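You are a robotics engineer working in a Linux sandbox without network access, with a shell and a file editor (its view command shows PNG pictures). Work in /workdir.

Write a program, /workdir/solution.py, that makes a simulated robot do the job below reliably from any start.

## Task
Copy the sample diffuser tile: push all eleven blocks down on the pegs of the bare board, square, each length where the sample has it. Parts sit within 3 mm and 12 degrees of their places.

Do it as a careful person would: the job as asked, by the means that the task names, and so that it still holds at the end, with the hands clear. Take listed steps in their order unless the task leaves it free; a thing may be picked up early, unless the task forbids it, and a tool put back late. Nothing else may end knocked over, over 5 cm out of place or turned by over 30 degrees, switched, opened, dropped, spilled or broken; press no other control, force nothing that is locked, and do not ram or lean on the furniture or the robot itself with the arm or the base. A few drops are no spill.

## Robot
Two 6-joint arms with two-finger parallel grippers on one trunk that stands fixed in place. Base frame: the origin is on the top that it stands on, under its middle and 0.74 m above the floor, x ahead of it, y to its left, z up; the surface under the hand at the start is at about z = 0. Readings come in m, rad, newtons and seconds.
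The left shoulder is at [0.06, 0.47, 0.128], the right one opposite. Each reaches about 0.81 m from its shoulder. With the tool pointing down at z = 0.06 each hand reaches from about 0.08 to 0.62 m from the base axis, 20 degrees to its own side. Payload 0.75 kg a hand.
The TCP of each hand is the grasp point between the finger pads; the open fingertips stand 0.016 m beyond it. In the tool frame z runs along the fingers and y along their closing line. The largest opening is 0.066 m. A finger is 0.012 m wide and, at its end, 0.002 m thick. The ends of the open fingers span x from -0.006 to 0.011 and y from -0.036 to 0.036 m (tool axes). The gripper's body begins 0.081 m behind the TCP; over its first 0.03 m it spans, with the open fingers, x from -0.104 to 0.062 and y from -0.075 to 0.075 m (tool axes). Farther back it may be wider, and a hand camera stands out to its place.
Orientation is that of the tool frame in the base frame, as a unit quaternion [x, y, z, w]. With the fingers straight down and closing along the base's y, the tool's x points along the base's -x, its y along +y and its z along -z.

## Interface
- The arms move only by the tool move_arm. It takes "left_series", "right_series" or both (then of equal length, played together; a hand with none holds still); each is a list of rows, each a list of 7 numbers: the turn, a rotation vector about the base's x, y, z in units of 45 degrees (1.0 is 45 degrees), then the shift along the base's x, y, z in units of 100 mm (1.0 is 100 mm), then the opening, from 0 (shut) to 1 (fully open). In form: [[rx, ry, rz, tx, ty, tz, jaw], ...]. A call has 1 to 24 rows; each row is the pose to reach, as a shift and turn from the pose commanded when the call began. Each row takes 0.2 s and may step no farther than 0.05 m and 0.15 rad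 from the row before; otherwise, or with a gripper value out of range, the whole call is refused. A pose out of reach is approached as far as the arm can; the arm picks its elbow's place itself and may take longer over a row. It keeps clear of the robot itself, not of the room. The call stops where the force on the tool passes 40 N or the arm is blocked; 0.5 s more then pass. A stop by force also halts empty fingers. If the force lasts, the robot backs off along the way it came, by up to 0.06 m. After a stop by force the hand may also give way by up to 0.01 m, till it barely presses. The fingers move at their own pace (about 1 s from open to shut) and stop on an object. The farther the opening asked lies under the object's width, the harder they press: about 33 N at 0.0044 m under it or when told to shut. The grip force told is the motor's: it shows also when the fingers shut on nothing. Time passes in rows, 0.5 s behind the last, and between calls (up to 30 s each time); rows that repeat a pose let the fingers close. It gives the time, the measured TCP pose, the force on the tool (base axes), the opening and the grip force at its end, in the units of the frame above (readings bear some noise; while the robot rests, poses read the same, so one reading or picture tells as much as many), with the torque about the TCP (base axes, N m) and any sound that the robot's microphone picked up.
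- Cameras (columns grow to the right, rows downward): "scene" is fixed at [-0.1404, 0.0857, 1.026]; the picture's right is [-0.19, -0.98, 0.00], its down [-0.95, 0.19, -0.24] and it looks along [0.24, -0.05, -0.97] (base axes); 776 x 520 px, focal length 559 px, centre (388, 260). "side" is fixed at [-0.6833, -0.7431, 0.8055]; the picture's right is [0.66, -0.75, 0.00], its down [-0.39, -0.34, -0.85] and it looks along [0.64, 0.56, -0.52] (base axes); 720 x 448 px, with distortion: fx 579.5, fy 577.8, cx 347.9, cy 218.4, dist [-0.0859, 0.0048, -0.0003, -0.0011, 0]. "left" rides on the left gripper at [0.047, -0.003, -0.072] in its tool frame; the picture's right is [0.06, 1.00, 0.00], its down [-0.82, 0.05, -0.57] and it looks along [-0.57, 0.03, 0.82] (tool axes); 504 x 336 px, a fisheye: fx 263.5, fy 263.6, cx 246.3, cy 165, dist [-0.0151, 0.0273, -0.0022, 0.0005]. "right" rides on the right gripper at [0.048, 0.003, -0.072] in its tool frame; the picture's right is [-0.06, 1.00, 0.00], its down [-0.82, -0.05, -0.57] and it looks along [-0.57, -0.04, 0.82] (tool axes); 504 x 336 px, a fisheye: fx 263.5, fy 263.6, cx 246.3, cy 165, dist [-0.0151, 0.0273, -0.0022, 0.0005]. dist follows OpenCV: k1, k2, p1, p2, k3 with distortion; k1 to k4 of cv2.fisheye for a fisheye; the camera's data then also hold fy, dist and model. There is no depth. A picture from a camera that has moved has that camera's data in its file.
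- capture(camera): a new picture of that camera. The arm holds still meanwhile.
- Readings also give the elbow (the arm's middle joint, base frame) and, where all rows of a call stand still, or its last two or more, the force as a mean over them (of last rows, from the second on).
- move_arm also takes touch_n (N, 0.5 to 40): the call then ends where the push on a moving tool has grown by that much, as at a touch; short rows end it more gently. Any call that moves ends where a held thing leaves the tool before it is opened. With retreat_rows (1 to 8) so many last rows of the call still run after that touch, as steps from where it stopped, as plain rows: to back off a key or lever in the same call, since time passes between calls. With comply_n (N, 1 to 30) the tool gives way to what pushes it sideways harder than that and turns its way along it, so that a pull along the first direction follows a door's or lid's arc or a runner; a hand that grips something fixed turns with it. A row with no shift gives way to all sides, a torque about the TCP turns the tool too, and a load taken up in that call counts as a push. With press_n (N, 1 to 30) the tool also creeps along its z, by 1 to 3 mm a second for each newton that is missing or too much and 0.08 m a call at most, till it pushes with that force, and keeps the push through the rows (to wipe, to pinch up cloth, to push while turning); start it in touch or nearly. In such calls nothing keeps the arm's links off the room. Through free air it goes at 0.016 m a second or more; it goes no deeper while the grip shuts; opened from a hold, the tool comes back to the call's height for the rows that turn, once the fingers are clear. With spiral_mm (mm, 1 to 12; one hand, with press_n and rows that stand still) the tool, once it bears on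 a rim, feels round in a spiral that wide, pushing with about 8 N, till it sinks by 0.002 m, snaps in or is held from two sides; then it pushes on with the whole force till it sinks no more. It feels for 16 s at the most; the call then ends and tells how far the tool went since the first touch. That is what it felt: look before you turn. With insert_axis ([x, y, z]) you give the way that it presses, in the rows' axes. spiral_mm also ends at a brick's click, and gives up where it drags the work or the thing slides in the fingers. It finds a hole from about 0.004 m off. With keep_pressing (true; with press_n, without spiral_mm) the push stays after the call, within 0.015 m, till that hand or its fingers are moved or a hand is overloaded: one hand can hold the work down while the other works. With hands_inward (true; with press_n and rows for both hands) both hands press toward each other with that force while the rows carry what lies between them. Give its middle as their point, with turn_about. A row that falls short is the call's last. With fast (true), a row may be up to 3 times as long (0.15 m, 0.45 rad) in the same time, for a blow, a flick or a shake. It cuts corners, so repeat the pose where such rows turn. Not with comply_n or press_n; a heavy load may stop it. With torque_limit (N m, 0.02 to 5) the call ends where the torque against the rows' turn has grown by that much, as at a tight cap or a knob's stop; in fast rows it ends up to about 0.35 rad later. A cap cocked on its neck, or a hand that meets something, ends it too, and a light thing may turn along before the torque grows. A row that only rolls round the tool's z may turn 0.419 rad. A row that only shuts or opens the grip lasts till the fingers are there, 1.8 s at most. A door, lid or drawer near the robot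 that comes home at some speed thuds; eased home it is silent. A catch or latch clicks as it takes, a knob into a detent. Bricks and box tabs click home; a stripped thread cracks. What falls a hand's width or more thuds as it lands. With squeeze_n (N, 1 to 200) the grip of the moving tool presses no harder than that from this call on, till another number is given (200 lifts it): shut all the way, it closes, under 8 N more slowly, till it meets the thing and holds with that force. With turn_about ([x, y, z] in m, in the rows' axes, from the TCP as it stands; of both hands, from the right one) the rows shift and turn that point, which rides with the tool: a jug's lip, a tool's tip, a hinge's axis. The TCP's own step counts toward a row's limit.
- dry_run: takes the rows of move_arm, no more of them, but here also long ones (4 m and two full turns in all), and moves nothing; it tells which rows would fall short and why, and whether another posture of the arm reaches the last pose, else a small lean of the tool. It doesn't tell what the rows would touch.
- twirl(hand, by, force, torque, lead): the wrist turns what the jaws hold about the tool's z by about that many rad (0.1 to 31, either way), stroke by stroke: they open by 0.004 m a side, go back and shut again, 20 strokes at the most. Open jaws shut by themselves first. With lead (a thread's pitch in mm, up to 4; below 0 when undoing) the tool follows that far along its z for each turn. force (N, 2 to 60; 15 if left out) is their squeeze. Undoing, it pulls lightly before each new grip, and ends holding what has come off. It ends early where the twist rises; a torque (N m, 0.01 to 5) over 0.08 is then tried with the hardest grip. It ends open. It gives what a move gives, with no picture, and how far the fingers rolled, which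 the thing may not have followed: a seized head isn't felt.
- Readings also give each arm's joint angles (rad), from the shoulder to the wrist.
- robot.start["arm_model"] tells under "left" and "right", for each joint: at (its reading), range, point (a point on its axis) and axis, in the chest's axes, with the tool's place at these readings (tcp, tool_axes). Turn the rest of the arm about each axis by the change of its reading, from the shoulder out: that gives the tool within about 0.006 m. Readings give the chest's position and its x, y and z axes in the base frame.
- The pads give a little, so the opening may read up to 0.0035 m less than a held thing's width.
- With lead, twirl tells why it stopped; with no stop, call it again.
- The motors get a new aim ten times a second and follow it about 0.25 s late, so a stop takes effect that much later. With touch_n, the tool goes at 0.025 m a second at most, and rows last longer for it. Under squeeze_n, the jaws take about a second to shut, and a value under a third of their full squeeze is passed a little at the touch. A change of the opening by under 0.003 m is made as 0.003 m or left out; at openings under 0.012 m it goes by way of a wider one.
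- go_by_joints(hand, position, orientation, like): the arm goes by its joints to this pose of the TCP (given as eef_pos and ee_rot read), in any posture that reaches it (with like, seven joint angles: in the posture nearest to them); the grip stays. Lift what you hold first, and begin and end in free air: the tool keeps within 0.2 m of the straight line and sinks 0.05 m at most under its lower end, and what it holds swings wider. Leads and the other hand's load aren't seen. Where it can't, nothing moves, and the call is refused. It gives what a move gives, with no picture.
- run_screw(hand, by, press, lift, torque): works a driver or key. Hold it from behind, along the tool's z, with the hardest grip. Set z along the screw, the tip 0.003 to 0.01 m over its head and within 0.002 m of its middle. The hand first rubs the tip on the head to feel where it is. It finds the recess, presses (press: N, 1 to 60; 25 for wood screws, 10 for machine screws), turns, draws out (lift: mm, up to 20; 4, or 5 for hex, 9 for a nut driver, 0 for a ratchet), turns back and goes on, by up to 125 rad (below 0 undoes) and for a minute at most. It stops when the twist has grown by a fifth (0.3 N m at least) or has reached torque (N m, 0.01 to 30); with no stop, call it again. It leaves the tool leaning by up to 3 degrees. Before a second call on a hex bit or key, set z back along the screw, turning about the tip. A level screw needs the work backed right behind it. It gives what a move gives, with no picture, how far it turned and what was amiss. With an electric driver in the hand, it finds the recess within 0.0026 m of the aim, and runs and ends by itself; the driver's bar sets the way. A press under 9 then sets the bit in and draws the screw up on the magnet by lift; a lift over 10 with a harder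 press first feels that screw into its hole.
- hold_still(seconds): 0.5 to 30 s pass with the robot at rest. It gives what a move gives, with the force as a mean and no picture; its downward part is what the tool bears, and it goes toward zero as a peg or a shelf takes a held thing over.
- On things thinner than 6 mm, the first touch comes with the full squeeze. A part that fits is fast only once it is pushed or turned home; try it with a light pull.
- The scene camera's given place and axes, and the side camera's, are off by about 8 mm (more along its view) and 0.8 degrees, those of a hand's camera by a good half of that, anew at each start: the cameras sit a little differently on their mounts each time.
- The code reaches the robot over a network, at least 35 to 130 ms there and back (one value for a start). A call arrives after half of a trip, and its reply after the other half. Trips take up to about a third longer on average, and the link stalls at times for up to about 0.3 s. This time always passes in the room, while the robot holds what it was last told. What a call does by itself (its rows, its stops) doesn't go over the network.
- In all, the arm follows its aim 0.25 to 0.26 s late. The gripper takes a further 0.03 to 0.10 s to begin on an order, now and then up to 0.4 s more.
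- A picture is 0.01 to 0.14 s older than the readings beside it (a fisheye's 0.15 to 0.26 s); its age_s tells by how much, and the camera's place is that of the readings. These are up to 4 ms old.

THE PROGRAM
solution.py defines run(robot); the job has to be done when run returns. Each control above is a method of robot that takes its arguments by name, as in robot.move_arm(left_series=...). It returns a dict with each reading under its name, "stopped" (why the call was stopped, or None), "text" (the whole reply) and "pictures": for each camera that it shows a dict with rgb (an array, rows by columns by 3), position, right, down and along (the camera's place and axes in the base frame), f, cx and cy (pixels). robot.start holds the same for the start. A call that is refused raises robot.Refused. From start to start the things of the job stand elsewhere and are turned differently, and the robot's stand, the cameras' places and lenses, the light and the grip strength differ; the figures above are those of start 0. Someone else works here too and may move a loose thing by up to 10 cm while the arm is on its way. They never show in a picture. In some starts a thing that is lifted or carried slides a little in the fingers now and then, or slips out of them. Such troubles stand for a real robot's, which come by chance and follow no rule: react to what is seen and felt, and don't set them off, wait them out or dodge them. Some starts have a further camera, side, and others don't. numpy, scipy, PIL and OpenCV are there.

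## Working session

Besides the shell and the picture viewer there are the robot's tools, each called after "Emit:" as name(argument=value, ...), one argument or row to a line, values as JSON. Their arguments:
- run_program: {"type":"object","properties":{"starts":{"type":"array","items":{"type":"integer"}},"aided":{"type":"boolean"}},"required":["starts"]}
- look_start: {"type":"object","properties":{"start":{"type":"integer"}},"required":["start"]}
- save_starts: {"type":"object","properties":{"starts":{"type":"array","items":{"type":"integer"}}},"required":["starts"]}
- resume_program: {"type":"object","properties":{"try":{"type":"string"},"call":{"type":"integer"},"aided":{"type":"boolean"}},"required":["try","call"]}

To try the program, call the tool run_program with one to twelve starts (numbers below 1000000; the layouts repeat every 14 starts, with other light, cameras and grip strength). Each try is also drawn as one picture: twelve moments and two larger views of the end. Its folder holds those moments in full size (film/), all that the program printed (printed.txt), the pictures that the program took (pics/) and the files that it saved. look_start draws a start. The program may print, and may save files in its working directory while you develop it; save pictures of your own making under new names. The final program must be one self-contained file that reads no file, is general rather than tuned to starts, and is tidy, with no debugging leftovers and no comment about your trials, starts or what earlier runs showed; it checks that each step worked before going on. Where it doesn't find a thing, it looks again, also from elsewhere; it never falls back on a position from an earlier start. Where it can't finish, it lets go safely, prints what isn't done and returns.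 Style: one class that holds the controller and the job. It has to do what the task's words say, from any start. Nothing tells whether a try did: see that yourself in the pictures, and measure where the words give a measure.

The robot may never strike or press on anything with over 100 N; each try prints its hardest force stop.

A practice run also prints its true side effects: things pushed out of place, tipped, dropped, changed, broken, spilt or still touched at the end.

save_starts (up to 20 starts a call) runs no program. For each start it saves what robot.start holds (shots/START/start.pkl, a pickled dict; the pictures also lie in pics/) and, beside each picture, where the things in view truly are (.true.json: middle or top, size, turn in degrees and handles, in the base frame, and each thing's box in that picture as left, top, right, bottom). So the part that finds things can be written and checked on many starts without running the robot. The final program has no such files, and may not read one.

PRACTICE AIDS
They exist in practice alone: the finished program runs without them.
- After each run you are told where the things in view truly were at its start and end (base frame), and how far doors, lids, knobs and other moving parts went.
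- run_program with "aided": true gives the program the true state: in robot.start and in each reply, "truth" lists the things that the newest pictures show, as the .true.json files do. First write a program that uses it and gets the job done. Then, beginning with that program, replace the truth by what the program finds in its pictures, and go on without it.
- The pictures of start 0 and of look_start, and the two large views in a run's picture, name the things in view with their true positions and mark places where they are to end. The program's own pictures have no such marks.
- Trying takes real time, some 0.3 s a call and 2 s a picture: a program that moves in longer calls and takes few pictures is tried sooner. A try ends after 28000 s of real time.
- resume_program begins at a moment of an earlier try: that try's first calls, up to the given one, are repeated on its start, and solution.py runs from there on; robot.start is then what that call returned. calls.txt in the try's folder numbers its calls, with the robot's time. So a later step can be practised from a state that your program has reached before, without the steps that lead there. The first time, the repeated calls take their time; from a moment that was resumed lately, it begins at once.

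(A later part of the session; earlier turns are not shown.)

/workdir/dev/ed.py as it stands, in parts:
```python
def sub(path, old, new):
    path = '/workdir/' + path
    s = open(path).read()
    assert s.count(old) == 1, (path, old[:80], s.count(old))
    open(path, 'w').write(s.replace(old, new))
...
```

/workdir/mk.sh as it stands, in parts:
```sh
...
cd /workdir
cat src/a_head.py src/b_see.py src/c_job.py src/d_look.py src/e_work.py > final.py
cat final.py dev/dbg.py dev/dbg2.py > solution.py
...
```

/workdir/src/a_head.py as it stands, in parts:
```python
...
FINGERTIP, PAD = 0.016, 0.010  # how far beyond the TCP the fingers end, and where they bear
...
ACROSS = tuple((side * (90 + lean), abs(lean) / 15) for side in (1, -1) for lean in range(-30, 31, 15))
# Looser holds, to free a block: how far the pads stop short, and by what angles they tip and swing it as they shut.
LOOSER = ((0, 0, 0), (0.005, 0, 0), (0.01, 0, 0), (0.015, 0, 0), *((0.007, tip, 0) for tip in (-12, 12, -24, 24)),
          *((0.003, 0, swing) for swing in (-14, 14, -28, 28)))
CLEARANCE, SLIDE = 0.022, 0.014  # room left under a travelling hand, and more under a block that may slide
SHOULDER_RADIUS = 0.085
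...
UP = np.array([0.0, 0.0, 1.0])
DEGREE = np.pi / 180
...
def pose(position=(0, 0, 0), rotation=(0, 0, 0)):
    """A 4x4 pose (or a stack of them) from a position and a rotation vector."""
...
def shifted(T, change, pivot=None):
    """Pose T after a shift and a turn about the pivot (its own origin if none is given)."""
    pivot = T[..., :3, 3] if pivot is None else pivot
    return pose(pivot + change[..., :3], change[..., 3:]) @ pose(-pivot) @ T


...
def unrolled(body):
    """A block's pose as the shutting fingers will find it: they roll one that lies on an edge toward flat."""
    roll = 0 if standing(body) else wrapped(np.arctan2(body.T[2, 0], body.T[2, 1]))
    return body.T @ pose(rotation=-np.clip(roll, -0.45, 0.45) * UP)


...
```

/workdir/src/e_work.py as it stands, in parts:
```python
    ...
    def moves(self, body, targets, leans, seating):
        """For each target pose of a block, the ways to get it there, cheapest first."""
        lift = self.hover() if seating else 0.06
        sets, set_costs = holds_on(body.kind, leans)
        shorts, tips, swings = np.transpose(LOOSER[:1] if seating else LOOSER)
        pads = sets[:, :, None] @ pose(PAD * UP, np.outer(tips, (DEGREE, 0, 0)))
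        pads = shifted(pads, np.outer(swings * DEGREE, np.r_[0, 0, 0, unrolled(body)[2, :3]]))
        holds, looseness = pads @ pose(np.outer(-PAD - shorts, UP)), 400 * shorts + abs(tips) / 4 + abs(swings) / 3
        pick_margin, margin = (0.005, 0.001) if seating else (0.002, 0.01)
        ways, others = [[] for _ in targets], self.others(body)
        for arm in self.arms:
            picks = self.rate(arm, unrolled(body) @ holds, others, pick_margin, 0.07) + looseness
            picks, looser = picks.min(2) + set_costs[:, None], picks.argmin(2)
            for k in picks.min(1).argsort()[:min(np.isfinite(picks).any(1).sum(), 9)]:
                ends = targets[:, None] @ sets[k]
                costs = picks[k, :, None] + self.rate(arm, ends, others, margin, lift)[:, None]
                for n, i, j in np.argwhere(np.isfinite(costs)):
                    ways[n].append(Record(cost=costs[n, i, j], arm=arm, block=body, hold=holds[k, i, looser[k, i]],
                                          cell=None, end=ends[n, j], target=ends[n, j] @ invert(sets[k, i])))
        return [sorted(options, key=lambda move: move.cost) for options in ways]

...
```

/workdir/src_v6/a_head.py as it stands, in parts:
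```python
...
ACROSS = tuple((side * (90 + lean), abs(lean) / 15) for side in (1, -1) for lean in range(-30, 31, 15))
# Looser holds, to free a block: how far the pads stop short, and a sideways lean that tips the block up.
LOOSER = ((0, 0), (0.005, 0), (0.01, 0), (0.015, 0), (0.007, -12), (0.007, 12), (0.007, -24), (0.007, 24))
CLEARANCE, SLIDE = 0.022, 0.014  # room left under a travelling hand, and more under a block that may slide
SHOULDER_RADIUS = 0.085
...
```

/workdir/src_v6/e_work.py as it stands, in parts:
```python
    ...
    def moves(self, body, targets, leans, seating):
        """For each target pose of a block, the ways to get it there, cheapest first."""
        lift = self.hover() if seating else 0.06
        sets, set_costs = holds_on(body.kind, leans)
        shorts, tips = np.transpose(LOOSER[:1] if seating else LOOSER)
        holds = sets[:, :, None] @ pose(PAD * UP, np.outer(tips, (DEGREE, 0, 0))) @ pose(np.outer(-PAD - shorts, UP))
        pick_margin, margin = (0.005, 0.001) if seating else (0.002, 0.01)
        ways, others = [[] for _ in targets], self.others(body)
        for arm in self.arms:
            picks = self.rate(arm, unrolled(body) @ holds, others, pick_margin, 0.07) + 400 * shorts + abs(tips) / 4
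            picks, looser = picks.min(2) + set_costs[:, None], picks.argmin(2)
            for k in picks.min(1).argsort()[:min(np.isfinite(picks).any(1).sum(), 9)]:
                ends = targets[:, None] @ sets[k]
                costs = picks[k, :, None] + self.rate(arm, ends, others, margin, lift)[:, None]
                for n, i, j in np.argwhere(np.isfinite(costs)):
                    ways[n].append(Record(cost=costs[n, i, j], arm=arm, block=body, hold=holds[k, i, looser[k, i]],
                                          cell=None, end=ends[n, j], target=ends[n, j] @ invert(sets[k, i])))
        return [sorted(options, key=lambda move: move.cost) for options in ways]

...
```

```bash
cd /workdir; python3 - <<'E'
import sys; sys.path.insert(0,'dev')
from ed import *
sub('src/a_head.py', '''# Looser holds, to free a block: how far the pads stop short, and by what angles they tip and swing it as they shut.
LOOSER = ((0, 0, 0), (0.005, 0, 0), (0.01, 0, 0), (0.015, 0, 0), *((0.007, tip, 0) for tip in (-12, 12, -24, 24)),
          *((0.003, 0, swing) for swing in (-14, 14, -28, 28)))
''', '''# Looser holds, to free a block: how far the pads stop short, and a sideways lean that tips the block up.
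LOOSER = ((0, 0), (0.005, 0), (0.01, 0), (0.015, 0), (0.007, -12), (0.007, 12), (0.007, -24), (0.007, 24))
''')
sub('src/e_work.py', '''        shorts, tips, swings = np.transpose(LOOSER[:1] if seating else LOOSER)
        pads = sets[:, :, None] @ pose(PAD * UP, np.outer(tips, (DEGREE, 0, 0)))
        pads = shifted(pads, np.outer(swings * DEGREE, np.r_[0, 0, 0, unrolled(body)[2, :3]]))
        holds, looseness = pads @ pose(np.outer(-PAD - shorts, UP)), 400 * shorts + abs(tips) / 4 + abs(swings) / 3
''', '''        shorts, tips = np.transpose(LOOSER[:1] if seating else LOOSER)
        holds = sets[:, :, None] @ pose(PAD * UP, np.outer(tips, (DEGREE, 0, 0))) @ pose(np.outer(-PAD - shorts, UP))
''')
sub('src/e_work.py', '''pick_margin, 0.07) + looseness''', '''pick_margin, 0.07) + 400 * shorts + abs(tips) / 4''')
E
./mk.sh; diff final_037.py final.py; awk 'length>120' final.py; cat src/b_see.py
```

```text
263,266c263,267
<         for x, y in itertools.product((-0.005 - 0.36 * back, 0.005 + 0.24 * back), (0, 0.002 + 0.42 * back)):
<             points += [(x, side * (opening / 2 + min(y, 0.025)), FINGERTIP - back) for side in (-1, 1)]
<     layers = [-0.081, -0.111]
<     rail = grid(np.linspace(-0.035, 0.035, 4), [-0.075, -0.055, 0.055, 0.075], layers)
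---
>         width, thickness = min(0.005 + 0.4 * back, 0.03), min(0.002 + 0.42 * back, 0.025)
>         for x, y in ((-width, 0), (width, 0), (-0.9 * width, thickness), (0.7 * width, thickness)):
>             points += [(x, side * (opening / 2 + y), FINGERTIP - back) for side in (-1, 1)]
>     ends, layers = [-0.076, -0.055, 0.055, 0.076], [-0.081, -0.111]
>     rail, motor = grid([-0.019, 0, 0.019], ends, [-0.071]), grid(np.linspace(-0.035, 0.035, 4), ends, layers)
271c272
<     return np.concatenate([points] + [part.reshape(-1, 3) for part in (rail, bracket, camera, wrist)])
---
>     return np.concatenate([points] + [part.reshape(-1, 3) for part in (rail, motor, bracket, camera, wrist)])
711,713c712,714
< def find_tumbled(view, kind, tile, loose, scenery):
<     """The best fit, near the camera, for a block that rests at any slant on the table or on the tile."""
<     eye, solid, half = view.T[:3, 3], tile + loose, np.array([SIDE, SIDE, LENGTH[kind]]) / 2
---
> def find_tumbled(view, kind, solid, scenery):
>     """The best fit, near the camera, for a block that rests at any slant on the table or on solid bodies."""
>     eye, half = view.T[:3, 3], np.array([SIDE, SIDE, LENGTH[kind]]) / 2
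716,717c717,718
<     places[:, 2] += relief(tile, 0.01)(places)
<     places = places[(np.linalg.norm(places - eye, axis=1) < 0.4) & vacant(places, loose, 0.008)]
---
>     places[:, 2] += relief(solid, 0.01)(places)
>     places = places[np.linalg.norm(places - eye, axis=1) < 0.4]
734a736
>     explained = (2 * fit(view, solid, [(None, eye, spread())], (2,)).found - 1).sum()
741c743,744
<             if middle(body)[2] > height_at(middle(body)) and (edges.owner == len(solid)).sum() > 40:
---
>             own, gain = (edges.owner == len(solid)).sum(), (2 * edges.found - 1).sum() - explained
>             if middle(body)[2] > height_at(middle(body)) and own > 40 and gain > own / 2:
952c955,958
<         """Fit the camera and the map to a picture; if they match badly, begin again from the best slide."""
---
>         """Fit the camera and the map to a picture.
> 
>         If they match badly, begin again from the camera's best slide, then with the tile pushed a little each way.
>         """
959c965
<         for wide in (False, True):
---
>         for wide, push in [(False, 0), (True, 0)] + [(False, 0.004 * quarter[:3, 0]) for quarter in QUARTERS]:
961c967
<                 body.T = T
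---
>                 body.T = pose(push) @ T if body in tile else T
1059c1065
<                 body = find_tumbled(view, kind, self.tile(), self.loose, self.scenery())
---
>                 body = find_tumbled(view, kind, self.tile() + self.loose, self.scenery())
1501c1507
<                 stalls += 5 if above > 0.006 else 1
---
>                 stalls += 5 if lowest > gate + 0.006 else 1
# ---------------------------------------------------------------------------------------------- pictures

def camera_pose(picture):
    return frame([picture['right'], picture['down'], picture['along']], picture['position'])


def project(picture, points):
    """Pixels of points given in the camera's frame; far outside the picture for those behind it."""
    depth = np.maximum(points[..., 2:], 1e-4)
    flat = points[..., :2] / depth
    radius = np.linalg.norm(flat, axis=-1, keepdims=True) + 1e-12
    if picture.get('model') == 'fisheye':
        angle = np.arctan(radius)
        flat = flat / radius * angle * np.polyval([*picture['dist'][::-1], 1], angle ** 2)
    elif picture.get('dist') is not None:
        k1, k2, _, _, k3 = picture['dist']
        flat = flat * np.polyval([k3, k2, k1, 1], np.minimum(radius, 1.2) ** 2)
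    return flat * (picture['f'], picture.get('fy', picture['f'])) + (picture['cx'], picture['cy'])


def pixels(view, points):
    return project(view.picture, (points - view.T[:3, 3]) @ view.T[:3, :3])


def in_sight(view, points, bodies):
    """Which points the bodies don't hide from the camera."""
    eye = view.T[:3, 3]
    return np.min([hits(body, eye, points - eye) for body in bodies], 0) > 0.995


def sample(image, spots):
    """Interpolated values of an image at any array of pixels."""
    flat = np.clip(spots, -10, 1e4).astype(np.float32).reshape(-1, 2)
    rows = np.concatenate([flat, np.zeros((512 - len(flat) % 512, 2), np.float32)]).reshape(-1, 512, 2)
    values = cv2.remap(image, rows, None, cv2.INTER_LINEAR, borderMode=cv2.BORDER_CONSTANT)
    return values.reshape(-1, *image.shape[2:])[:len(flat)].reshape(spots.shape[:-1] + image.shape[2:])


def make_view(picture, T, white=None):
    """A picture with the camera's pose and, for each paint, how likely each pixel is to show it."""
    rgb = picture['rgb'].astype(np.float32)
    view = Record(picture=picture, T=T, rgb=cv2.GaussianBlur(rgb, (0, 0), 0.6), clear=np.ones_like(rgb[..., 0]))
    view.clear[:3] = view.clear[-3:] = view.clear[:, :3] = view.clear[:, -3:] = 0
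    soft = cv2.GaussianBlur(rgb, (0, 0), 0.9)
    colour = np.log(soft + 5) @ np.float32([[1, 0, 1 / 3], [-1, 1, 1 / 3], [0, -1, 1 / 3]])
    spots = pixels(view, grid(np.arange(-0.06, 0.56, 0.005), np.arange(-0.5, 0.5, 0.005), [0.0]))
    view.white = table_colour(sample(colour, spots)[sample(view.clear, spots) > 0.5], white)
    colour -= view.white

    # Overexposed wood has lost part of its chroma; give it back.
    burnt = np.clip((soft - 232) / 12, 0, 1) * np.clip(colour[..., 1:2] / 0.04 - 1, 0, 1)
    colour[..., 1] += burnt[..., 1] * np.maximum(0.2 - colour[..., 1], 0)
    colour[..., 0] += burnt[..., 0] * np.maximum(0.5 * colour[..., 1] - colour[..., 0], 0)

    red, yellow, light = cv2.split(colour)
    likeness = {}
    for kind, (r0, y0), (r1, y1), spread, bounds in PAINT:
        along = ((red - r0) * (r1 - r0) + (yellow - y0) * (y1 - y0)) / ((r1 - r0) ** 2 + (y1 - y0) ** 2)
        along = np.clip(along, 0, 1)
        miss = ((red - r0 - along * (r1 - r0)) ** 2 + (yellow - y0 - along * (y1 - y0)) ** 2) / spread ** 2
        miss = 1 + (miss + ((light - np.clip(light, *bounds)) / 0.15) ** 2) / 4
        likeness[kind] = np.maximum(likeness.get(kind, 0), 1 / (miss * miss * miss))
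    total = sum(likeness.values()) + 0.03
    view.paint = {kind: value / total for kind, value in likeness.items()}
    view.paint['glare'] = np.clip((soft[..., 0] - 232) / 12, 0, 1)
    return view


def table_colour(colours, known):
    """The commonest nearly grey colour; once that is known, only its brightness is taken anew."""
    if known is not None:
        alike = (np.hypot(*(colours - known)[:, :2].T) < 0.04) & (np.abs(colours[:, 2] - known[2]) < 0.6)
        return np.float32([*known[:2], np.median(colours[alike, 2])]) if alike.sum() > 100 else known
    colours = colours[colours[:, 2] > np.percentile(colours[:, 2], 90) - 0.8]
    counts, edges, _ = np.histogram2d(colours[:, 0], colours[:, 1], 40, [[-0.25, 0.25]] * 2)
    peak = np.unravel_index(cv2.GaussianBlur(counts, (0, 0), 1.2).argmax(), counts.shape)
    return np.median(colours[np.hypot(*(colours[:, :2] - edges[list(peak)] - 0.006).T) < 0.035], 0)


def cover(view, polygon):
    """Leave a polygon of the picture, and a few pixels round it, out of account."""
    mask = cv2.fillPoly(np.zeros(view.clear.shape, np.uint8), [np.int32(np.round(polygon))], 1)
    free = 1 - cv2.dilate(mask, np.ones((7, 7)))
    view.clear = view.clear * free
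    view.paint = {kind: value * free for kind, value in view.paint.items()}


def finger_line(opening, side, places):
    """Points along a finger's outline; whole numbers among the places are its corners."""
    points = np.stack([np.interp(places, np.arange(len(FINGER)), column) for column in FINGER.T], 1)
    return (points - (0, opening / 2, 0)) * (1, side, 1)


def calibrate_mount(pictures, mount, opening):
    """The hand camera's true pose in the tool frame, from where the dark fingers appear."""
    brightest = np.max([picture['rgb'].max(2) for picture in pictures], 0).astype(np.float32)
    light = np.log(cv2.GaussianBlur(brightest, (0, 0), 0.7) + 10)
    places = np.r_[2:16, 24:30] / 8 + 1 / 16
    points, ahead = (apply(invert(mount), np.concatenate([finger_line(opening, side, places + lead)
                                                          for side in (1, -1)])) for lead in (0, 0.01))
    along = project(pictures[0], ahead) - project(pictures[0], points)
    outward = along[:, ::-1] * (1, -1) / np.linalg.norm(along, axis=1, keepdims=True)
    outward[:len(places)] *= -1
    best = np.zeros(3)
    for step, span in ((0.002, 5), (0.0005, 2), (0.0001, 1)):
        shifts = best + step * grid(*[np.arange(-9, 10)] * 3).reshape(-1, 3)
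        spots = project(pictures[0], points + shifts[:, None])
        contrast = sample(light, spots + span * outward) - sample(light, spots - span * outward)
        best = shifts[np.clip(contrast, -0.8, 0.8).mean(1).argmax()]
    return mount @ pose(-best)


# ------------------------------------------------------------------------------- finding things by colour

def votes(view, kind, points):
    """Near 1 where points show this paint, near -1 where they show the table, else (or unseen) near 0."""
    paint = sum(view.paint[part] for part in BLENDS.get(kind, [kind]))
    return sample(paint - view.paint['table'], pixels(view, points))


def footprints(view, kind, size, known, most, step=0.002):
    """Scores (2 at best) and poses of the likeliest places, off the known bodies, for a box like this."""
    half = np.array(size[:2]) / 2
    soft = 0.003 + 0.08 * half.min()
    feet = grid(*[np.arange(low - 0.1, high + 0.1, step) for low, high in TABLE], [0.0])[:, :, 0]
    levels = size[2] * np.linspace(0.05, 0.95, 2 + int(size[2] / 0.03))
    filled = np.min([votes(view, kind, feet + level * UP) for level in levels], 0)
    reach = int((np.hypot(*half) + 3 * soft) / step)
    window = grid(*[step * np.arange(-reach, reach + 1)] * 2)
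    period = np.pi / 2 if size[0] == size[1] else np.pi
    yaws = np.arange(-period / 2, period / 2, soft / half.max() * 0.8)
    scores = []
    for yaw in yaws:
        beyond = (np.abs(window @ on_table(0, 0, yaw)[:2, :2]) - half).max(-1) / soft
        core, ring = np.clip(-beyond, 0, 1) * (beyond > -4), np.clip(beyond, 0, 1) * (beyond < 2.6)
        inner, outer = (cv2.filter2D(filled, -1, np.float32(part / part.sum())) for part in (core, ring))
        scores.append(inner - outer - 0.5 * np.abs(inner + outer))
    scores = np.array(scores)
    best, found = np.where(vacant(feet, known, 0.6 * half.min()), scores.max(0), np.float32(-2)), []
    for _ in range(most):
        i, j = np.unravel_index(best.argmax(), best.shape)
        found.append((best[i, j], on_table(*feet[i, j, :2], yaws[scores[:, i, j].argmax()])))
        cv2.circle(best, (int(j), int(i)), int(1.6 * half.min() / step), -2, -1)
    return found


def rim_votes(view, body, inset, motions=np.eye(4)):
    """Votes for a ring of columns just within a body's sides (beyond them for a negative inset)."""
    size = body.high - body.low - (2 * inset, 2 * inset, 0)
    feet = grid(*[np.linspace(-s / 2, s / 2, 3 + int(s / 0.04)) for s in size[:2]], [0.0])[:, :, 0]
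    feet = np.concatenate([feet[0], feet[-1], feet[1:-1, 0], feet[1:-1, -1]])
    ends = [apply(motions @ body.T, feet + part * size[2] * UP) for part in (0.1, 0.9)]
    return np.minimum(*[votes(view, body.kind, points) for points in ends])


def best_slide(view, bodies, shift, turn=0):
    """The slide over the table, within this shift and turn, that best matches the bodies' colours."""
    steps = np.arange(-shift, shift + 1e-4, 0.003)
    changes = grid(steps, steps, [0], [0], [0], np.arange(-turn, turn + 1, 5) * DEGREE).reshape(-1, 6)
    motions = shifted(np.eye(4), changes, middle(bodies[0]))
    score = -2 * ((changes[:, :2] / shift) ** 2).sum(1)
    for body in bodies:
        score += rim_votes(view, body, 0.004, motions).sum(1) - rim_votes(view, body, -0.005, motions).sum(1)
    return motions[score.argmax()]


def read_tile(views, T):
    """The block on each cell of a tile at pose T that explains the pictures best, and how well."""
    kinds = list(LENGTH)
    plate, depths, paints = box('beige', PLATE, T), [], []
    probes = apply(T, grid(*[np.arange(-0.09, 0.09, 0.008)] * 2, np.arange(0.01, 0.13, 0.022)).reshape(-1, 3))
    for view in views:
        eye = view.T[:3, 3]
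        depths.append([[hits(block(kind, T @ pose(cell)), eye, probes - eye) for kind in kinds] for cell in CELLS]
                      + [[hits(plate, eye, probes - eye)] * len(kinds)])
        paints.append([sample(view.paint[kind], pixels(view, probes)) for kind in kinds + ['table']])
    depths, paints = np.concatenate(depths, -1), np.concatenate(paints, -1)
    gain = paints[:-1] - paints[-1]

    def merit(choice):
        depth = depths[np.arange(len(choice)), choice]
        seen = gain[choice[depth.argmin(0)], np.arange(depth.shape[1])]
        return (seen - 0.3 * paints.sum(0))[np.isfinite(depth.min(0))].sum()

    choice = np.zeros(len(CELLS) + 1, int)
    for cell in list(range(len(CELLS)))[::-1] * 3:
        trials = [np.where(np.arange(len(choice)) == cell, k, choice) for k in range(len(kinds))]
        choice = max(trials, key=merit)
    blocks = [block(kinds[k], T @ pose(cell)) for k, cell in zip(choice, CELLS)]
    return merit(choice) - merit(0 * choice), [plate] + blocks


def find_sample(view, known):
    """The plate and the blocks of the finished tile."""
    tiles = []
    for (_, T), turn in itertools.product(footprints(view, 'kit', PLATE, known, 2, 0.004), (0, np.pi / 2)):
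        T = on_table(*T[:2, 3], wrapped(yaw_of(T) + turn, np.pi))
        tile = [box('beige', PLATE, best_slide(view, [box('kit', PLATE, T)], 0.045, 20) @ T)]
        for _ in range(2):
            tile = read_tile([view], tile[0].T)[1]
            edges = fit(view, tile, [(tile, middle(tile[0]), spread(0.01, yaw=8))])
        tiles.append((read_tile([view], tile[0].T)[0] * share(edges.found) ** 2, tile))
    return max(tiles, key=lambda pair: pair[0])[1]


def peg_shade(view, board):
    """For each cell, how much the picture varies where a peg would stand."""
    ring = PEG_RADIUS * grid([-1.3, -0.6, 0, 0.6, 1.3], [-1.3, -0.6, 0, 0.6, 1.3], [0, 1, 2]).reshape(-1, 3)
    spots = pixels(view, apply(board.T, CELLS[:, None] + ring))
    light, clear = np.log(sample(view.rgb, spots) + 10), sample(view.clear, spots).min(1)
    return np.where(clear > 0.9, light.std(1).sum(1), 0.2)


def hole_shade(view, body):
    """How much darker the middle of a block's top is than the wood about it; 0 if it isn't in plain view."""
    angles = np.arange(12) * np.pi / 6
    rings = np.c_[np.cos(angles), np.sin(angles), 0 * angles] * [[[0.0028]], [[0.006]]] + body.high[2] * UP
    points, eye = apply(body.T, rings.reshape(-1, 3)), view.T[:3, 3]
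    spots, to_eye = pixels(view, points), eye - points.mean(0)
    if to_eye @ body.T[:3, 2] < 0.35 * np.linalg.norm(to_eye) or sample(view.clear, spots).min() < 0.9:
        return 0
    inner, outer = np.log(sample(view.rgb, spots) + 10).mean(1).reshape(2, -1)
    return np.median((outer + np.roll(outer, 6)) / 2 - inner)


def find_sign(view, pattern, known):
    """The steps of a stair that encloses the sign which shows this pattern; none if it isn't seen."""
    def best_of(places, yaws, patches):
        scores = []
        for yaw in yaws:
            cells = zip(pattern, apply(on_table(0, 0, yaw), (CELLS[:, None, :2] + patches) @ SIGN_FACE + SIGN_MIDDLE))
            scores.append(np.mean([votes(view, kind, places[:, None] + cell) for kind, cell in cells], (0, 2)))
        turn, place = np.unravel_index(np.argmax(scores), np.shape(scores))
        return scores[turn][place], places[place], yaws[turn]

    places = grid(*[np.arange(low, high, 0.008) for low, high in TABLE], [0.0]).reshape(-1, 3)
    score, place, yaw = best_of(places[vacant(places, known, 0.06)], np.arange(-60, 61, 8) * DEGREE, np.zeros((1, 2)))
    steps, patches = np.arange(-0.036, 0.037, 0.003), grid(*[np.linspace(-0.015, 0.015, 4)] * 2).reshape(-1, 2)
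    places, yaws = place + grid(steps, steps, [0]).reshape(-1, 3), yaw + np.arange(-20, 21, 2) * DEGREE
    _, place, yaw = best_of(places, yaws, patches)
    return [box('card', (depth, SIGN_WIDTH, height), on_table(*place[:2], yaw) @ pose((x, 0, 0)))
            for x, depth, height in SIGN_STEPS if score > 0.35]


def find_carton(views, known):
    """A box that encloses the carton, closely if its edges are seen; none if no view shows it."""
    score, T, view = max(((*footprints(view, 'card', CARTON, known, 1, 0.005)[0], view) for view in views),
                         key=lambda result: result[0])
    carton = box('beige', CARTON, T)
    fit(view, [carton], [([carton], middle(carton), spread(0.01, yaw=4))])
    T, pad = (carton.T, 0.006) if carton.seen > 0.6 and view is views[0] else (T, 0.02)
    return [box('card', np.add(CARTON, (2 * pad, 2 * pad, pad)), T)] * int(score > 0.4)


# ------------------------------------------------------------------------------- measuring things by edges

def outline(body, view, spacing):
    """Points on the edges and peg feet that face the camera: body frame, direction, peg number or -1."""
    eye, focal = apply(invert(body.T), [view.T[:3, 3]])[0], view.picture['f']
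    bounds, rows = np.array([body.low, body.high]), [np.zeros((0, 7))]
    for k, a, b in itertools.product(range(3), (0, 1), (0, 1)):
        i, j = (k + 1) % 3, (k + 2) % 3
        if (eye[i] > bounds[a, i]) == a or (eye[j] > bounds[b, j]) == b:
            ends = bounds.copy()
            ends[:, i], ends[:, j] = bounds[a, i], bounds[b, j]
            rays = (ends - eye) / np.linalg.norm(ends - eye, axis=1, keepdims=True)
            count = int(focal * np.linalg.norm(rays[0] - rays[1]) / spacing)
            points = ends[0] + np.outer(np.arange(count) + 0.5, ends[1] - ends[0]) / max(count, 1)
            rows.append(np.c_[points, np.tile([*np.eye(3)[k], -1], (count, 1))])
    for peg in body.pegs:
        to_eye = eye - CELLS[peg]
        radius = focal * PEG_RADIUS / np.linalg.norm(to_eye)
        if radius > 3.5:
            arc = np.arctan2(to_eye[1], to_eye[0]) + np.linspace(-1.4, 1.4, int(3 * radius / spacing) + 2)
            out = np.c_[np.cos(arc), np.sin(arc), 0 * arc]
            rows.append(np.c_[CELLS[peg] + PEG_RADIUS * out, np.cross(UP, out), np.full(len(arc), peg)])
    rows = np.concatenate(rows)
    return rows[:, :3], rows[:, 3:6], rows[:, 6].astype(int)


def find_edges(view, bodies, reach):
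    """For points on the visible edges of the bodies: the likeliest places across them, within reach."""
    eye = view.T[:3, 3]
    parts = [outline(body, view, 3.0 if reach < 5 else 5.0) for body in bodies]
    owner = np.concatenate([np.full(len(part[0]), i) for i, part in enumerate(parts)])
    local, along, peg = (np.concatenate(column) for column in zip(*parts))
    poses = np.array([body.T for body in bodies])[owner]
    points = apply(poses, local[:, None])[:, 0]
    along = (poses[:, :3, :3] @ along[..., None])[..., 0]
    spots = pixels(view, points)
    seen = sample(view.clear, spots) > 0.9
    seen[seen] = in_sight(view, points[seen], bodies)
    owner, local, along, peg, points, spots = (a[seen] for a in (owner, local, along, peg, points, spots))

    tangent = pixels(view, points + 1e-4 * along) - spots
    tangent /= np.linalg.norm(tangent, axis=1, keepdims=True) + 1e-12
    normal = tangent[:, ::-1] * (1, -1)
    offsets = np.arange(-reach - 1, reach + 1.01, 0.5)
    line = spots[:, None] + offsets[:, None] * normal[:, None]
    profile = sum(sample(view.rgb, line + k * tangent[:, None]) for k in (-1, 0, 1)) / 3
    line, light = line[:, 2:-2], profile[:, 1:-1].mean(2)
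    slope = np.linalg.norm(profile[:, 2:] - profile[:, :-2], axis=2)
    before, here, after = slope[:, :-2], slope[:, 1:-1], slope[:, 2:]
    peak = (here > before) & (here >= after)
    place = offsets[2:-2] + 0.25 * (before - after) / np.where(peak, before - 2 * here + after, -1)
    strength = here ** 2 / (light[:, 1:-1] + 10)
    weight = peak * (strength > 0.09) * strength / (strength + 0.5) * sample(view.clear, line)
    weight[peg >= 0] *= (light[:, 2:] < light[:, :-2])[peg >= 0]

    # An edge counts for more where the paints on its two sides are those that the map predicts.
    across = np.cross(along, points - eye)
    across *= np.linalg.norm(points - eye, axis=1, keepdims=True) / view.picture['f'] / (
        np.linalg.norm(across, axis=1, keepdims=True) + 1e-12)
    across *= np.sign(((pixels(view, points + across) - spots) * normal).sum(1, keepdims=True))
    kinds = np.array([body.kind for body in bodies])
    for side in (-2.5, 2.5):
        depth = np.array([hits(body, eye, points + side * across - eye) for body in bodies])
        on_body = np.isfinite(depth.min(0))
        expected = np.where(on_body, kinds[depth.argmin(0)], kinds[owner])
        for kind in set(kinds):
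            these = (expected == kind) & (peg < 0)
            match, *alike = (sample(view.paint[paint], line[these] + side * normal[these, None])
                             for paint in [kind] + MISTAKEN[kind])
            weight[these] *= np.where(on_body[these, None], np.clip(2 * match + 0.6 * sum(alike), 0.05, 1),
                                      1 - 0.8 * match)
    best = np.argsort(-weight, 1)[:, :4]
    return Record(owner=owner, local=local, peg=peg, spots=spots, normal=normal,
                  place=np.take_along_axis(place, best, 1), weight=np.take_along_axis(weight, best, 1))


def fit(view, bodies, groups, reaches=(12, 6, 3, 2)):
    """Move groups of bodies, or the camera, till the bodies' edges lie on those in the picture.

    A group is its members (None for the camera), the point that it turns about, and how far it is
    expected to shift and turn. Returns the edge points, marked by whether an edge was found on them, and
    notes with each body what share of its points that holds for.
    """
    first = [body.T for body in bodies], view.T
    change = np.zeros((len(groups), 6))
    prior = np.concatenate([1 / np.maximum(spread, 1e-7) ** 2 for _, _, spread in groups])
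    members = [None if group is None else [bodies.index(body) for body in group] for group, _, _ in groups]
    for reach in reaches:
        edges = find_edges(view, bodies, reach)
        for blur in np.geomspace(0.6 * reach, max(0.45, 0.17 * reach), 4):
            points = apply(np.array([body.T for body in bodies])[edges.owner], edges.local[:, None])[:, 0]
            moved = [((pixels(view, points + step) - edges.spots) * edges.normal).sum(1)
                     for step in np.r_[np.zeros((1, 3)), 1e-5 * np.eye(3)]]
            slope = (np.stack(moved[1:], 1) - moved[0][:, None]) / 1e-5
            J = np.concatenate([np.c_[slope, np.cross(points - pivot, slope)]
                                * (-1 if group is None else np.isin(edges.owner, group)[:, None])
                                for group, (_, pivot, _) in zip(members, groups)], 1)
            miss = edges.place - moved[0][:, None]
            belief = edges.weight * np.exp(-0.5 * (miss / blur) ** 2)
            total = belief.sum(1)
            weighted = J.T * total / (total + 0.08) / (2 * blur) ** 2
            pull = weighted @ ((belief * miss).sum(1) / (total + 1e-9)) - prior * change.ravel()
            change += np.linalg.solve(weighted @ J + np.diag(prior), pull).reshape(-1, 6)
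            poses, view.T = list(first[0]), first[1]
            for group, (_, pivot, _), step in zip(members, groups, change):
                motion = shifted(np.eye(4), step, pivot)
                if group is None:
                    view.T = motion @ view.T
                for i in group or ():
                    poses[i] = motion @ poses[i]
            for body, T in zip(bodies, poses):
                body.T = T
    edges.found = total > 0.06
    for i, body in enumerate(bodies):
        body.seen = edges.found[edges.owner == i].sum() / max((edges.owner == i).sum(), 16)
    return edges


def edge_field(view, bodies):
    """Which way the edges run that these bodies don't explain, as vectors of twice the angle."""
    fresh = view.clear.copy()
    for spot in find_edges(view, bodies, 2).spots:
        cv2.circle(fresh, np.int32(spot + 0.5), 2, 0, -1)
    dx, dy = (cv2.Sobel(np.log(view.rgb + 10), -1, *order) for order in ((1, 0), (0, 1)))
    field = np.dstack([(dy * dy - dx * dx).sum(2), -2 * (dx * dy).sum(2)])
    field *= fresh[..., None] / (np.linalg.norm(field, axis=2, keepdims=True) + 0.1)
    return cv2.GaussianBlur(field, (0, 0), 3)


def find_tumbled(view, kind, solid, scenery):
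    """The best fit, near the camera, for a block that rests at any slant on the table or on solid bodies."""
    eye, half = view.T[:3, 3], np.array([SIDE, SIDE, LENGTH[kind]]) / 2
    sides = np.array([side for side in itertools.product((-1, 0, 1), repeat=3) if side.count(0) == 1])
    places = grid(*[np.arange(low, high, 0.005) for low, high in TABLE], [SIDE / 2]).reshape(-1, 3)
    places[:, 2] += relief(solid, 0.01)(places)
    places = places[np.linalg.norm(places - eye, axis=1) < 0.4]
    places = places[(votes(view, kind, places[:, None] + 0.007 * sides).mean(1) > 0.4)
                    & np.isinf([hits(body, eye, places - eye) for body in scenery]).all(0)]
    if not len(places):
        return None

    field, turns, scores = edge_field(view, solid), Rotation.random(1000, 0).as_matrix(), []
    lines = half * (sides[:, None] + (sides == 0)[:, None] * np.linspace(-0.7, 0.7, 3)[:, None])
    for R in turns:
        spots = pixels(view, places[:, None, None] + lines @ R.T)
        run = spots[:, :, -1] - spots[:, :, 0]
        length = np.linalg.norm(run, axis=2) + 1e-6
        doubled = np.dstack([run[..., 0] ** 2 - run[..., 1] ** 2, 2 * run[..., 0] * run[..., 1]])
        facing = (((eye - places) @ R)[:, None] * sides > half).any(2)
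        along = (sample(field, spots).mean(2) * doubled).sum(2) / length
        scores.append((along * facing).sum(1) / (length * facing).sum(1))

    scores, found, height_at = np.array(scores), [], relief(solid, 0)
    explained = (2 * fit(view, solid, [(None, eye, spread())], (2,)).found - 1).sum()
    for count in (16, 10, 6, 4, 4):
        near = np.linalg.norm(places - places[scores.max(0).argmax()], axis=1) < 0.025
        for n in np.argsort(-scores[:, near].max(1))[:count]:
            body = block(kind, frame(turns[n].T, places[near][scores[n, near].argmax()]) @ pose(-half[2] * UP))
            for reaches in ((8, 4), (3, 2)):
                edges = fit(view, solid + [body], [([body], middle(body), spread(0.005, 0.01, 10, 10))], reaches)
            own, gain = (edges.owner == len(solid)).sum(), (2 * edges.found - 1).sum() - explained
            if middle(body)[2] > height_at(middle(body)) and own > 40 and gain > own / 2:
                body.T, body.tumbled = max(body.T, other_end(body), key=lambda T: T[2, 2]), True
                found.append(body)
        scores[:, near] = -1
    return max(found, key=lambda body: body.seen, default=None)


def share(found):
    return found.sum() / max(len(found), 30)


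def spread(shift=0.0, rise=0.0, tilt=0.0, yaw=0.0):
    return np.array([shift, shift, rise, tilt * DEGREE, tilt * DEGREE, yaw * DEGREE])
```

```bash
cd /workdir; cat dev/dbg2.py | head -80; cat dev/brief.sh; cat dev/verify.py; ls runs | tail -12
```

```text
def draw(view, bodies, scale=2):
    im = cv2.resize(view.picture['rgb'][..., ::-1], None, fx=scale, fy=scale, interpolation=cv2.INTER_CUBIC)
    if not bodies: return im
    bodies = [Record(**{**vars(b), 'kind': 'beige' if b.kind == 'card' else b.kind}) for b in bodies]
    v = Record(**vars(view)); e = fit(v, bodies, [(None, v.T[:3, 3], spread())], (2,))
    for p, f in zip(e.spots, e.found):
        cv2.circle(im, tuple(int(x) for x in np.round(((p + .5) * scale - .5) * 16)), 16, (0, 255, 0) if f else (0, 0, 255), -1, cv2.LINE_AA, 4)
    return im

def plain(x):
    if isinstance(x, Record): return {'_r': {k: plain(v) for k, v in vars(x).items() if k != 'tag'}}
    if isinstance(x, dict): return {k: plain(v) for k, v in x.items()}
    if isinstance(x, list): return [plain(v) for v in x]
    return x

def unplain(x):
    if isinstance(x, dict) and '_r' in x: return Record(tag=object(), **{k: unplain(v) for k, v in x['_r'].items()})
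    if isinstance(x, dict): return {k: unplain(v) for k, v in x.items()}
    if isinstance(x, list): return [unplain(v) for v in x]
    return x

import os
START = int(os.getcwd().split('start')[-1]) if 'start' in os.getcwd() else -1
FORCE = []
DROPS = eval(open('/workdir/dev/drops.txt').read()).get(START, []) if os.path.exists('/workdir/dev/drops.txt') else []
SHIFTS = eval(open('/workdir/dev/shifts.txt').read()).get(START, []) if os.path.exists('/workdir/dev/shifts.txt') else []
RNG = np.random.default_rng(abs(START))
class Dev(TileBuilder):
    states = {}
    def state(s): return copy.deepcopy(plain({k: v for k, v in vars(s).items() if k not in ('robot', 'cell', 'whole')}))
    def look(s, arm):
        s.states[s.robot.n + 1] = s.state()
        t = time.process_time(); v = super().look(arm); t = time.process_time() - t
        E = gap(s.tool(arm), forward(arm, arm.q[None])[0][0]) * U
        txt = ''
        if arm.held and getattr(s, 'cell', None) is not None:
            o = s.offset(arm, s.cell)
            txt = 'off %s z %.1f tilt %.1f yaw %.1f | held %.2f foot %s' % (o.place * 1e3, o.height * 1e3, o.tilt * 57.3, o.yaw * 57.3, arm.held.seen, arm.grip[:3, 3] * 1e3)
        elif arm.held: txt = 'held %.2f foot %s low %.1f' % (arm.held.seen, arm.grip[:3, 3] * 1e3, corners(block(arm.held.kind, s.tool(arm) @ arm.grip))[:, 2].min() * 1e3)
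        elif getattr(s, 'aimed', None):
            b, h = s.aimed; txt = 'pick err %s seen %.2f hole %.2f' % (gap(s.tool(arm), unrolled(b) @ h) * U, b.seen, hole_shade(v, b))
        note(s.robot.n, arm.name[0], 'm %.2f/%d b%.2f' % (v.match, len(v.edges.found), v.tile_match), 'E', E.round(1), txt, 'F', arm.force.round(), '%.1fs' % t)
        im = draw(v, s.tile() + s.loose)
        if arm.held:
            v2 = Record(**vars(v)); v2.T = s.tool(arm) @ arm.mount
            for p in pixels(v2, apply(s.tool(arm) @ arm.grip, outline(arm.held, v2, 4)[0])):
                cv2.circle(im, tuple(int(x) for x in np.round(((p + .5) * 2 - .5) * 16)), 16, (255, 0, 255), -1, cv2.LINE_AA, 4)
        cv2.imwrite('f%03d.jpg' % s.robot.n, im)
        return v
    def steer(s, arm, cell, height, place=(0, 0), free=True):
        note('    steer %.1f %.1f z %.1f' % (place[0] * 1e3, place[1] * 1e3, height * 1e3)); super().steer(arm, cell, height, place, free)
    def take_stock(s, view):
        super().take_stock(view)
        note(s.robot.n, 'stock', [(b.kind[:2] + '-' * (not standing(b)) + '*' * b.tumbled, *(middle(b) * 1e3).round().astype(int).tolist()) for b in s.loose])
        cv2.imwrite('s%03d.jpg' % s.robot.n, draw(view, s.bodies()))
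    def survey(s):
        super().survey()
        note('pattern', ' '.join(s.pattern.get(c, '-')[:2] for c in range(12)), 'scenery', len(s.scenery()), 'carton', [b.T[:2, 3] * 1e3 for b in s.carton], 'mounts', [(a.mount - a.told_mount)[:3, 3] * 1e3 for a in s.arms])
    def next_move(s):
        for kind in list(FORCE):
            if next(filter(s.open_cells, LENGTH)) == kind and len(s.open_cells(kind)) == 1:
                FORCE.remove(kind); [b for b in s.loose if b.kind == kind][0].inverted = True
        t = time.process_time(); m = super().next_move(); c = m.cell
        note('== move', m.arm.name, m.block.kind, m.block.T[:2, 3] * 1e3, 'cell', c, 'cost %.1f' % m.cost, 'pitch %.0f tip %.0f' % (np.degrees(np.arccos(-m.hold[2, 2])), np.degrees(np.arccos(min(1, np.abs(m.hold[:2, 1]).max())))), '%.1fs' % (time.process_time() - t))
        if c is None: note('   target', m.target[:3, 3] * 1e3, 'axis', m.target[:3, 2])
        return m
    def pick(s, arm, body, hold):
        s.aimed = (body, hold); s.cell = None
        try: super().pick(arm, body, hold)
        finally: s.aimed = None
        note(s.robot.n, 'gripped', arm.opening, s.robot.log[-1][2][arm.name + '_grip_force'])
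    def seat(s, arm, cell, *a):
        if len(s.seated) in DROPS:
            DROPS.remove(len(s.seated)); top = max([LENGTH[o.kind] for o in s.seated.values()] + [PEG_HEIGHT])
            goal = raised(a[0], top + 0.035) @ invert(arm.grip)
            way = s.route(arm, s.tool(arm), goal, apply(arm.grip @ invert(arm.held.T), corners(arm.held)))
            k = int(RNG.choice([1, 2, 3, 4, 6, 10, 15, 25])); note('drop at', k)
            s.glide(arm, *way[:k + 1])
            try: s.glide(arm, shifted(s.tool(arm), np.r_[RNG.uniform(-.015, .015, 2), 0.012, RNG.uniform(-.3, .3, 3)]))
#!/bin/bash
# brief.sh RUN [from to]: the trace without the routine lines
grep -v "steer\|^[0-9]* [lr] m .* off \|seated .* friction" /workdir/runs/$1/trace.txt | sed 's/ E \[[^]]*\]//; s/  */ /g; s/stopped in row/row/; s/; the commanded pose.*//' | awk '/ stock /{n=split($0,a,"\\), \\("); s=$1" stock "n":"; for(i=1;i<=n;i++) if(i==n||a[i]~/[-*]'"'"'/) s=s" "a[i]; print s; next}{print}' | sed -n "${2:-1},${3:-999}p" | cut -c1-${4:-170}
import sys, numpy as np
# each line: start, board x y yaw, then 11 x (x y z yaw) in the order of the reply
KINDS = 'orange beige teal beige beige brown teal teal beige brown orange'.split()
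L = {'beige': .030, 'orange': .055, 'teal': .080, 'brown': .105}
PAT = 'teal beige brown orange beige brown none teal orange beige teal beige'.split()
CELLS = np.array([(0.038*i, 0.038*j) for i in (1,0,-1) for j in (1.5,.5,-.5,-1.5)])
for line in open(sys.argv[1]):
    v = [float(t) for t in line.replace(';',' ').split()]
    if not v: continue
    s, bx, by, byaw = v[:4]; B = np.array(v[4:]).reshape(11,4)
    a = np.radians(byaw+90); R = np.array([[np.cos(a),-np.sin(a)],[np.sin(a),np.cos(a)]])
    P = (B[:,:2]-(bx,by))@R
    d = np.linalg.norm(P[:,None]-CELLS,axis=2); c = d.argmin(1)
    ok = [PAT[i] for i in c]==KINDS and len(set(c))==11
    dz = max(abs(B[i,2]-0.018-L[k]/2) for i,k in enumerate(KINDS))
    dy = np.abs((B[:,3]-byaw+45)%90-45).max()
    print(int(s), 'pattern', ok, 'worst xy %.1f mm, z %.1f mm, turn %.0f deg'%(1e3*d.min(1).max(),1e3*dz,dy))
038_start87
038_start88
038_start89
039_start0
040_start10
040_start11
040_start12
040_start13
040_start14
040_start15
040_start16
040_start17
```

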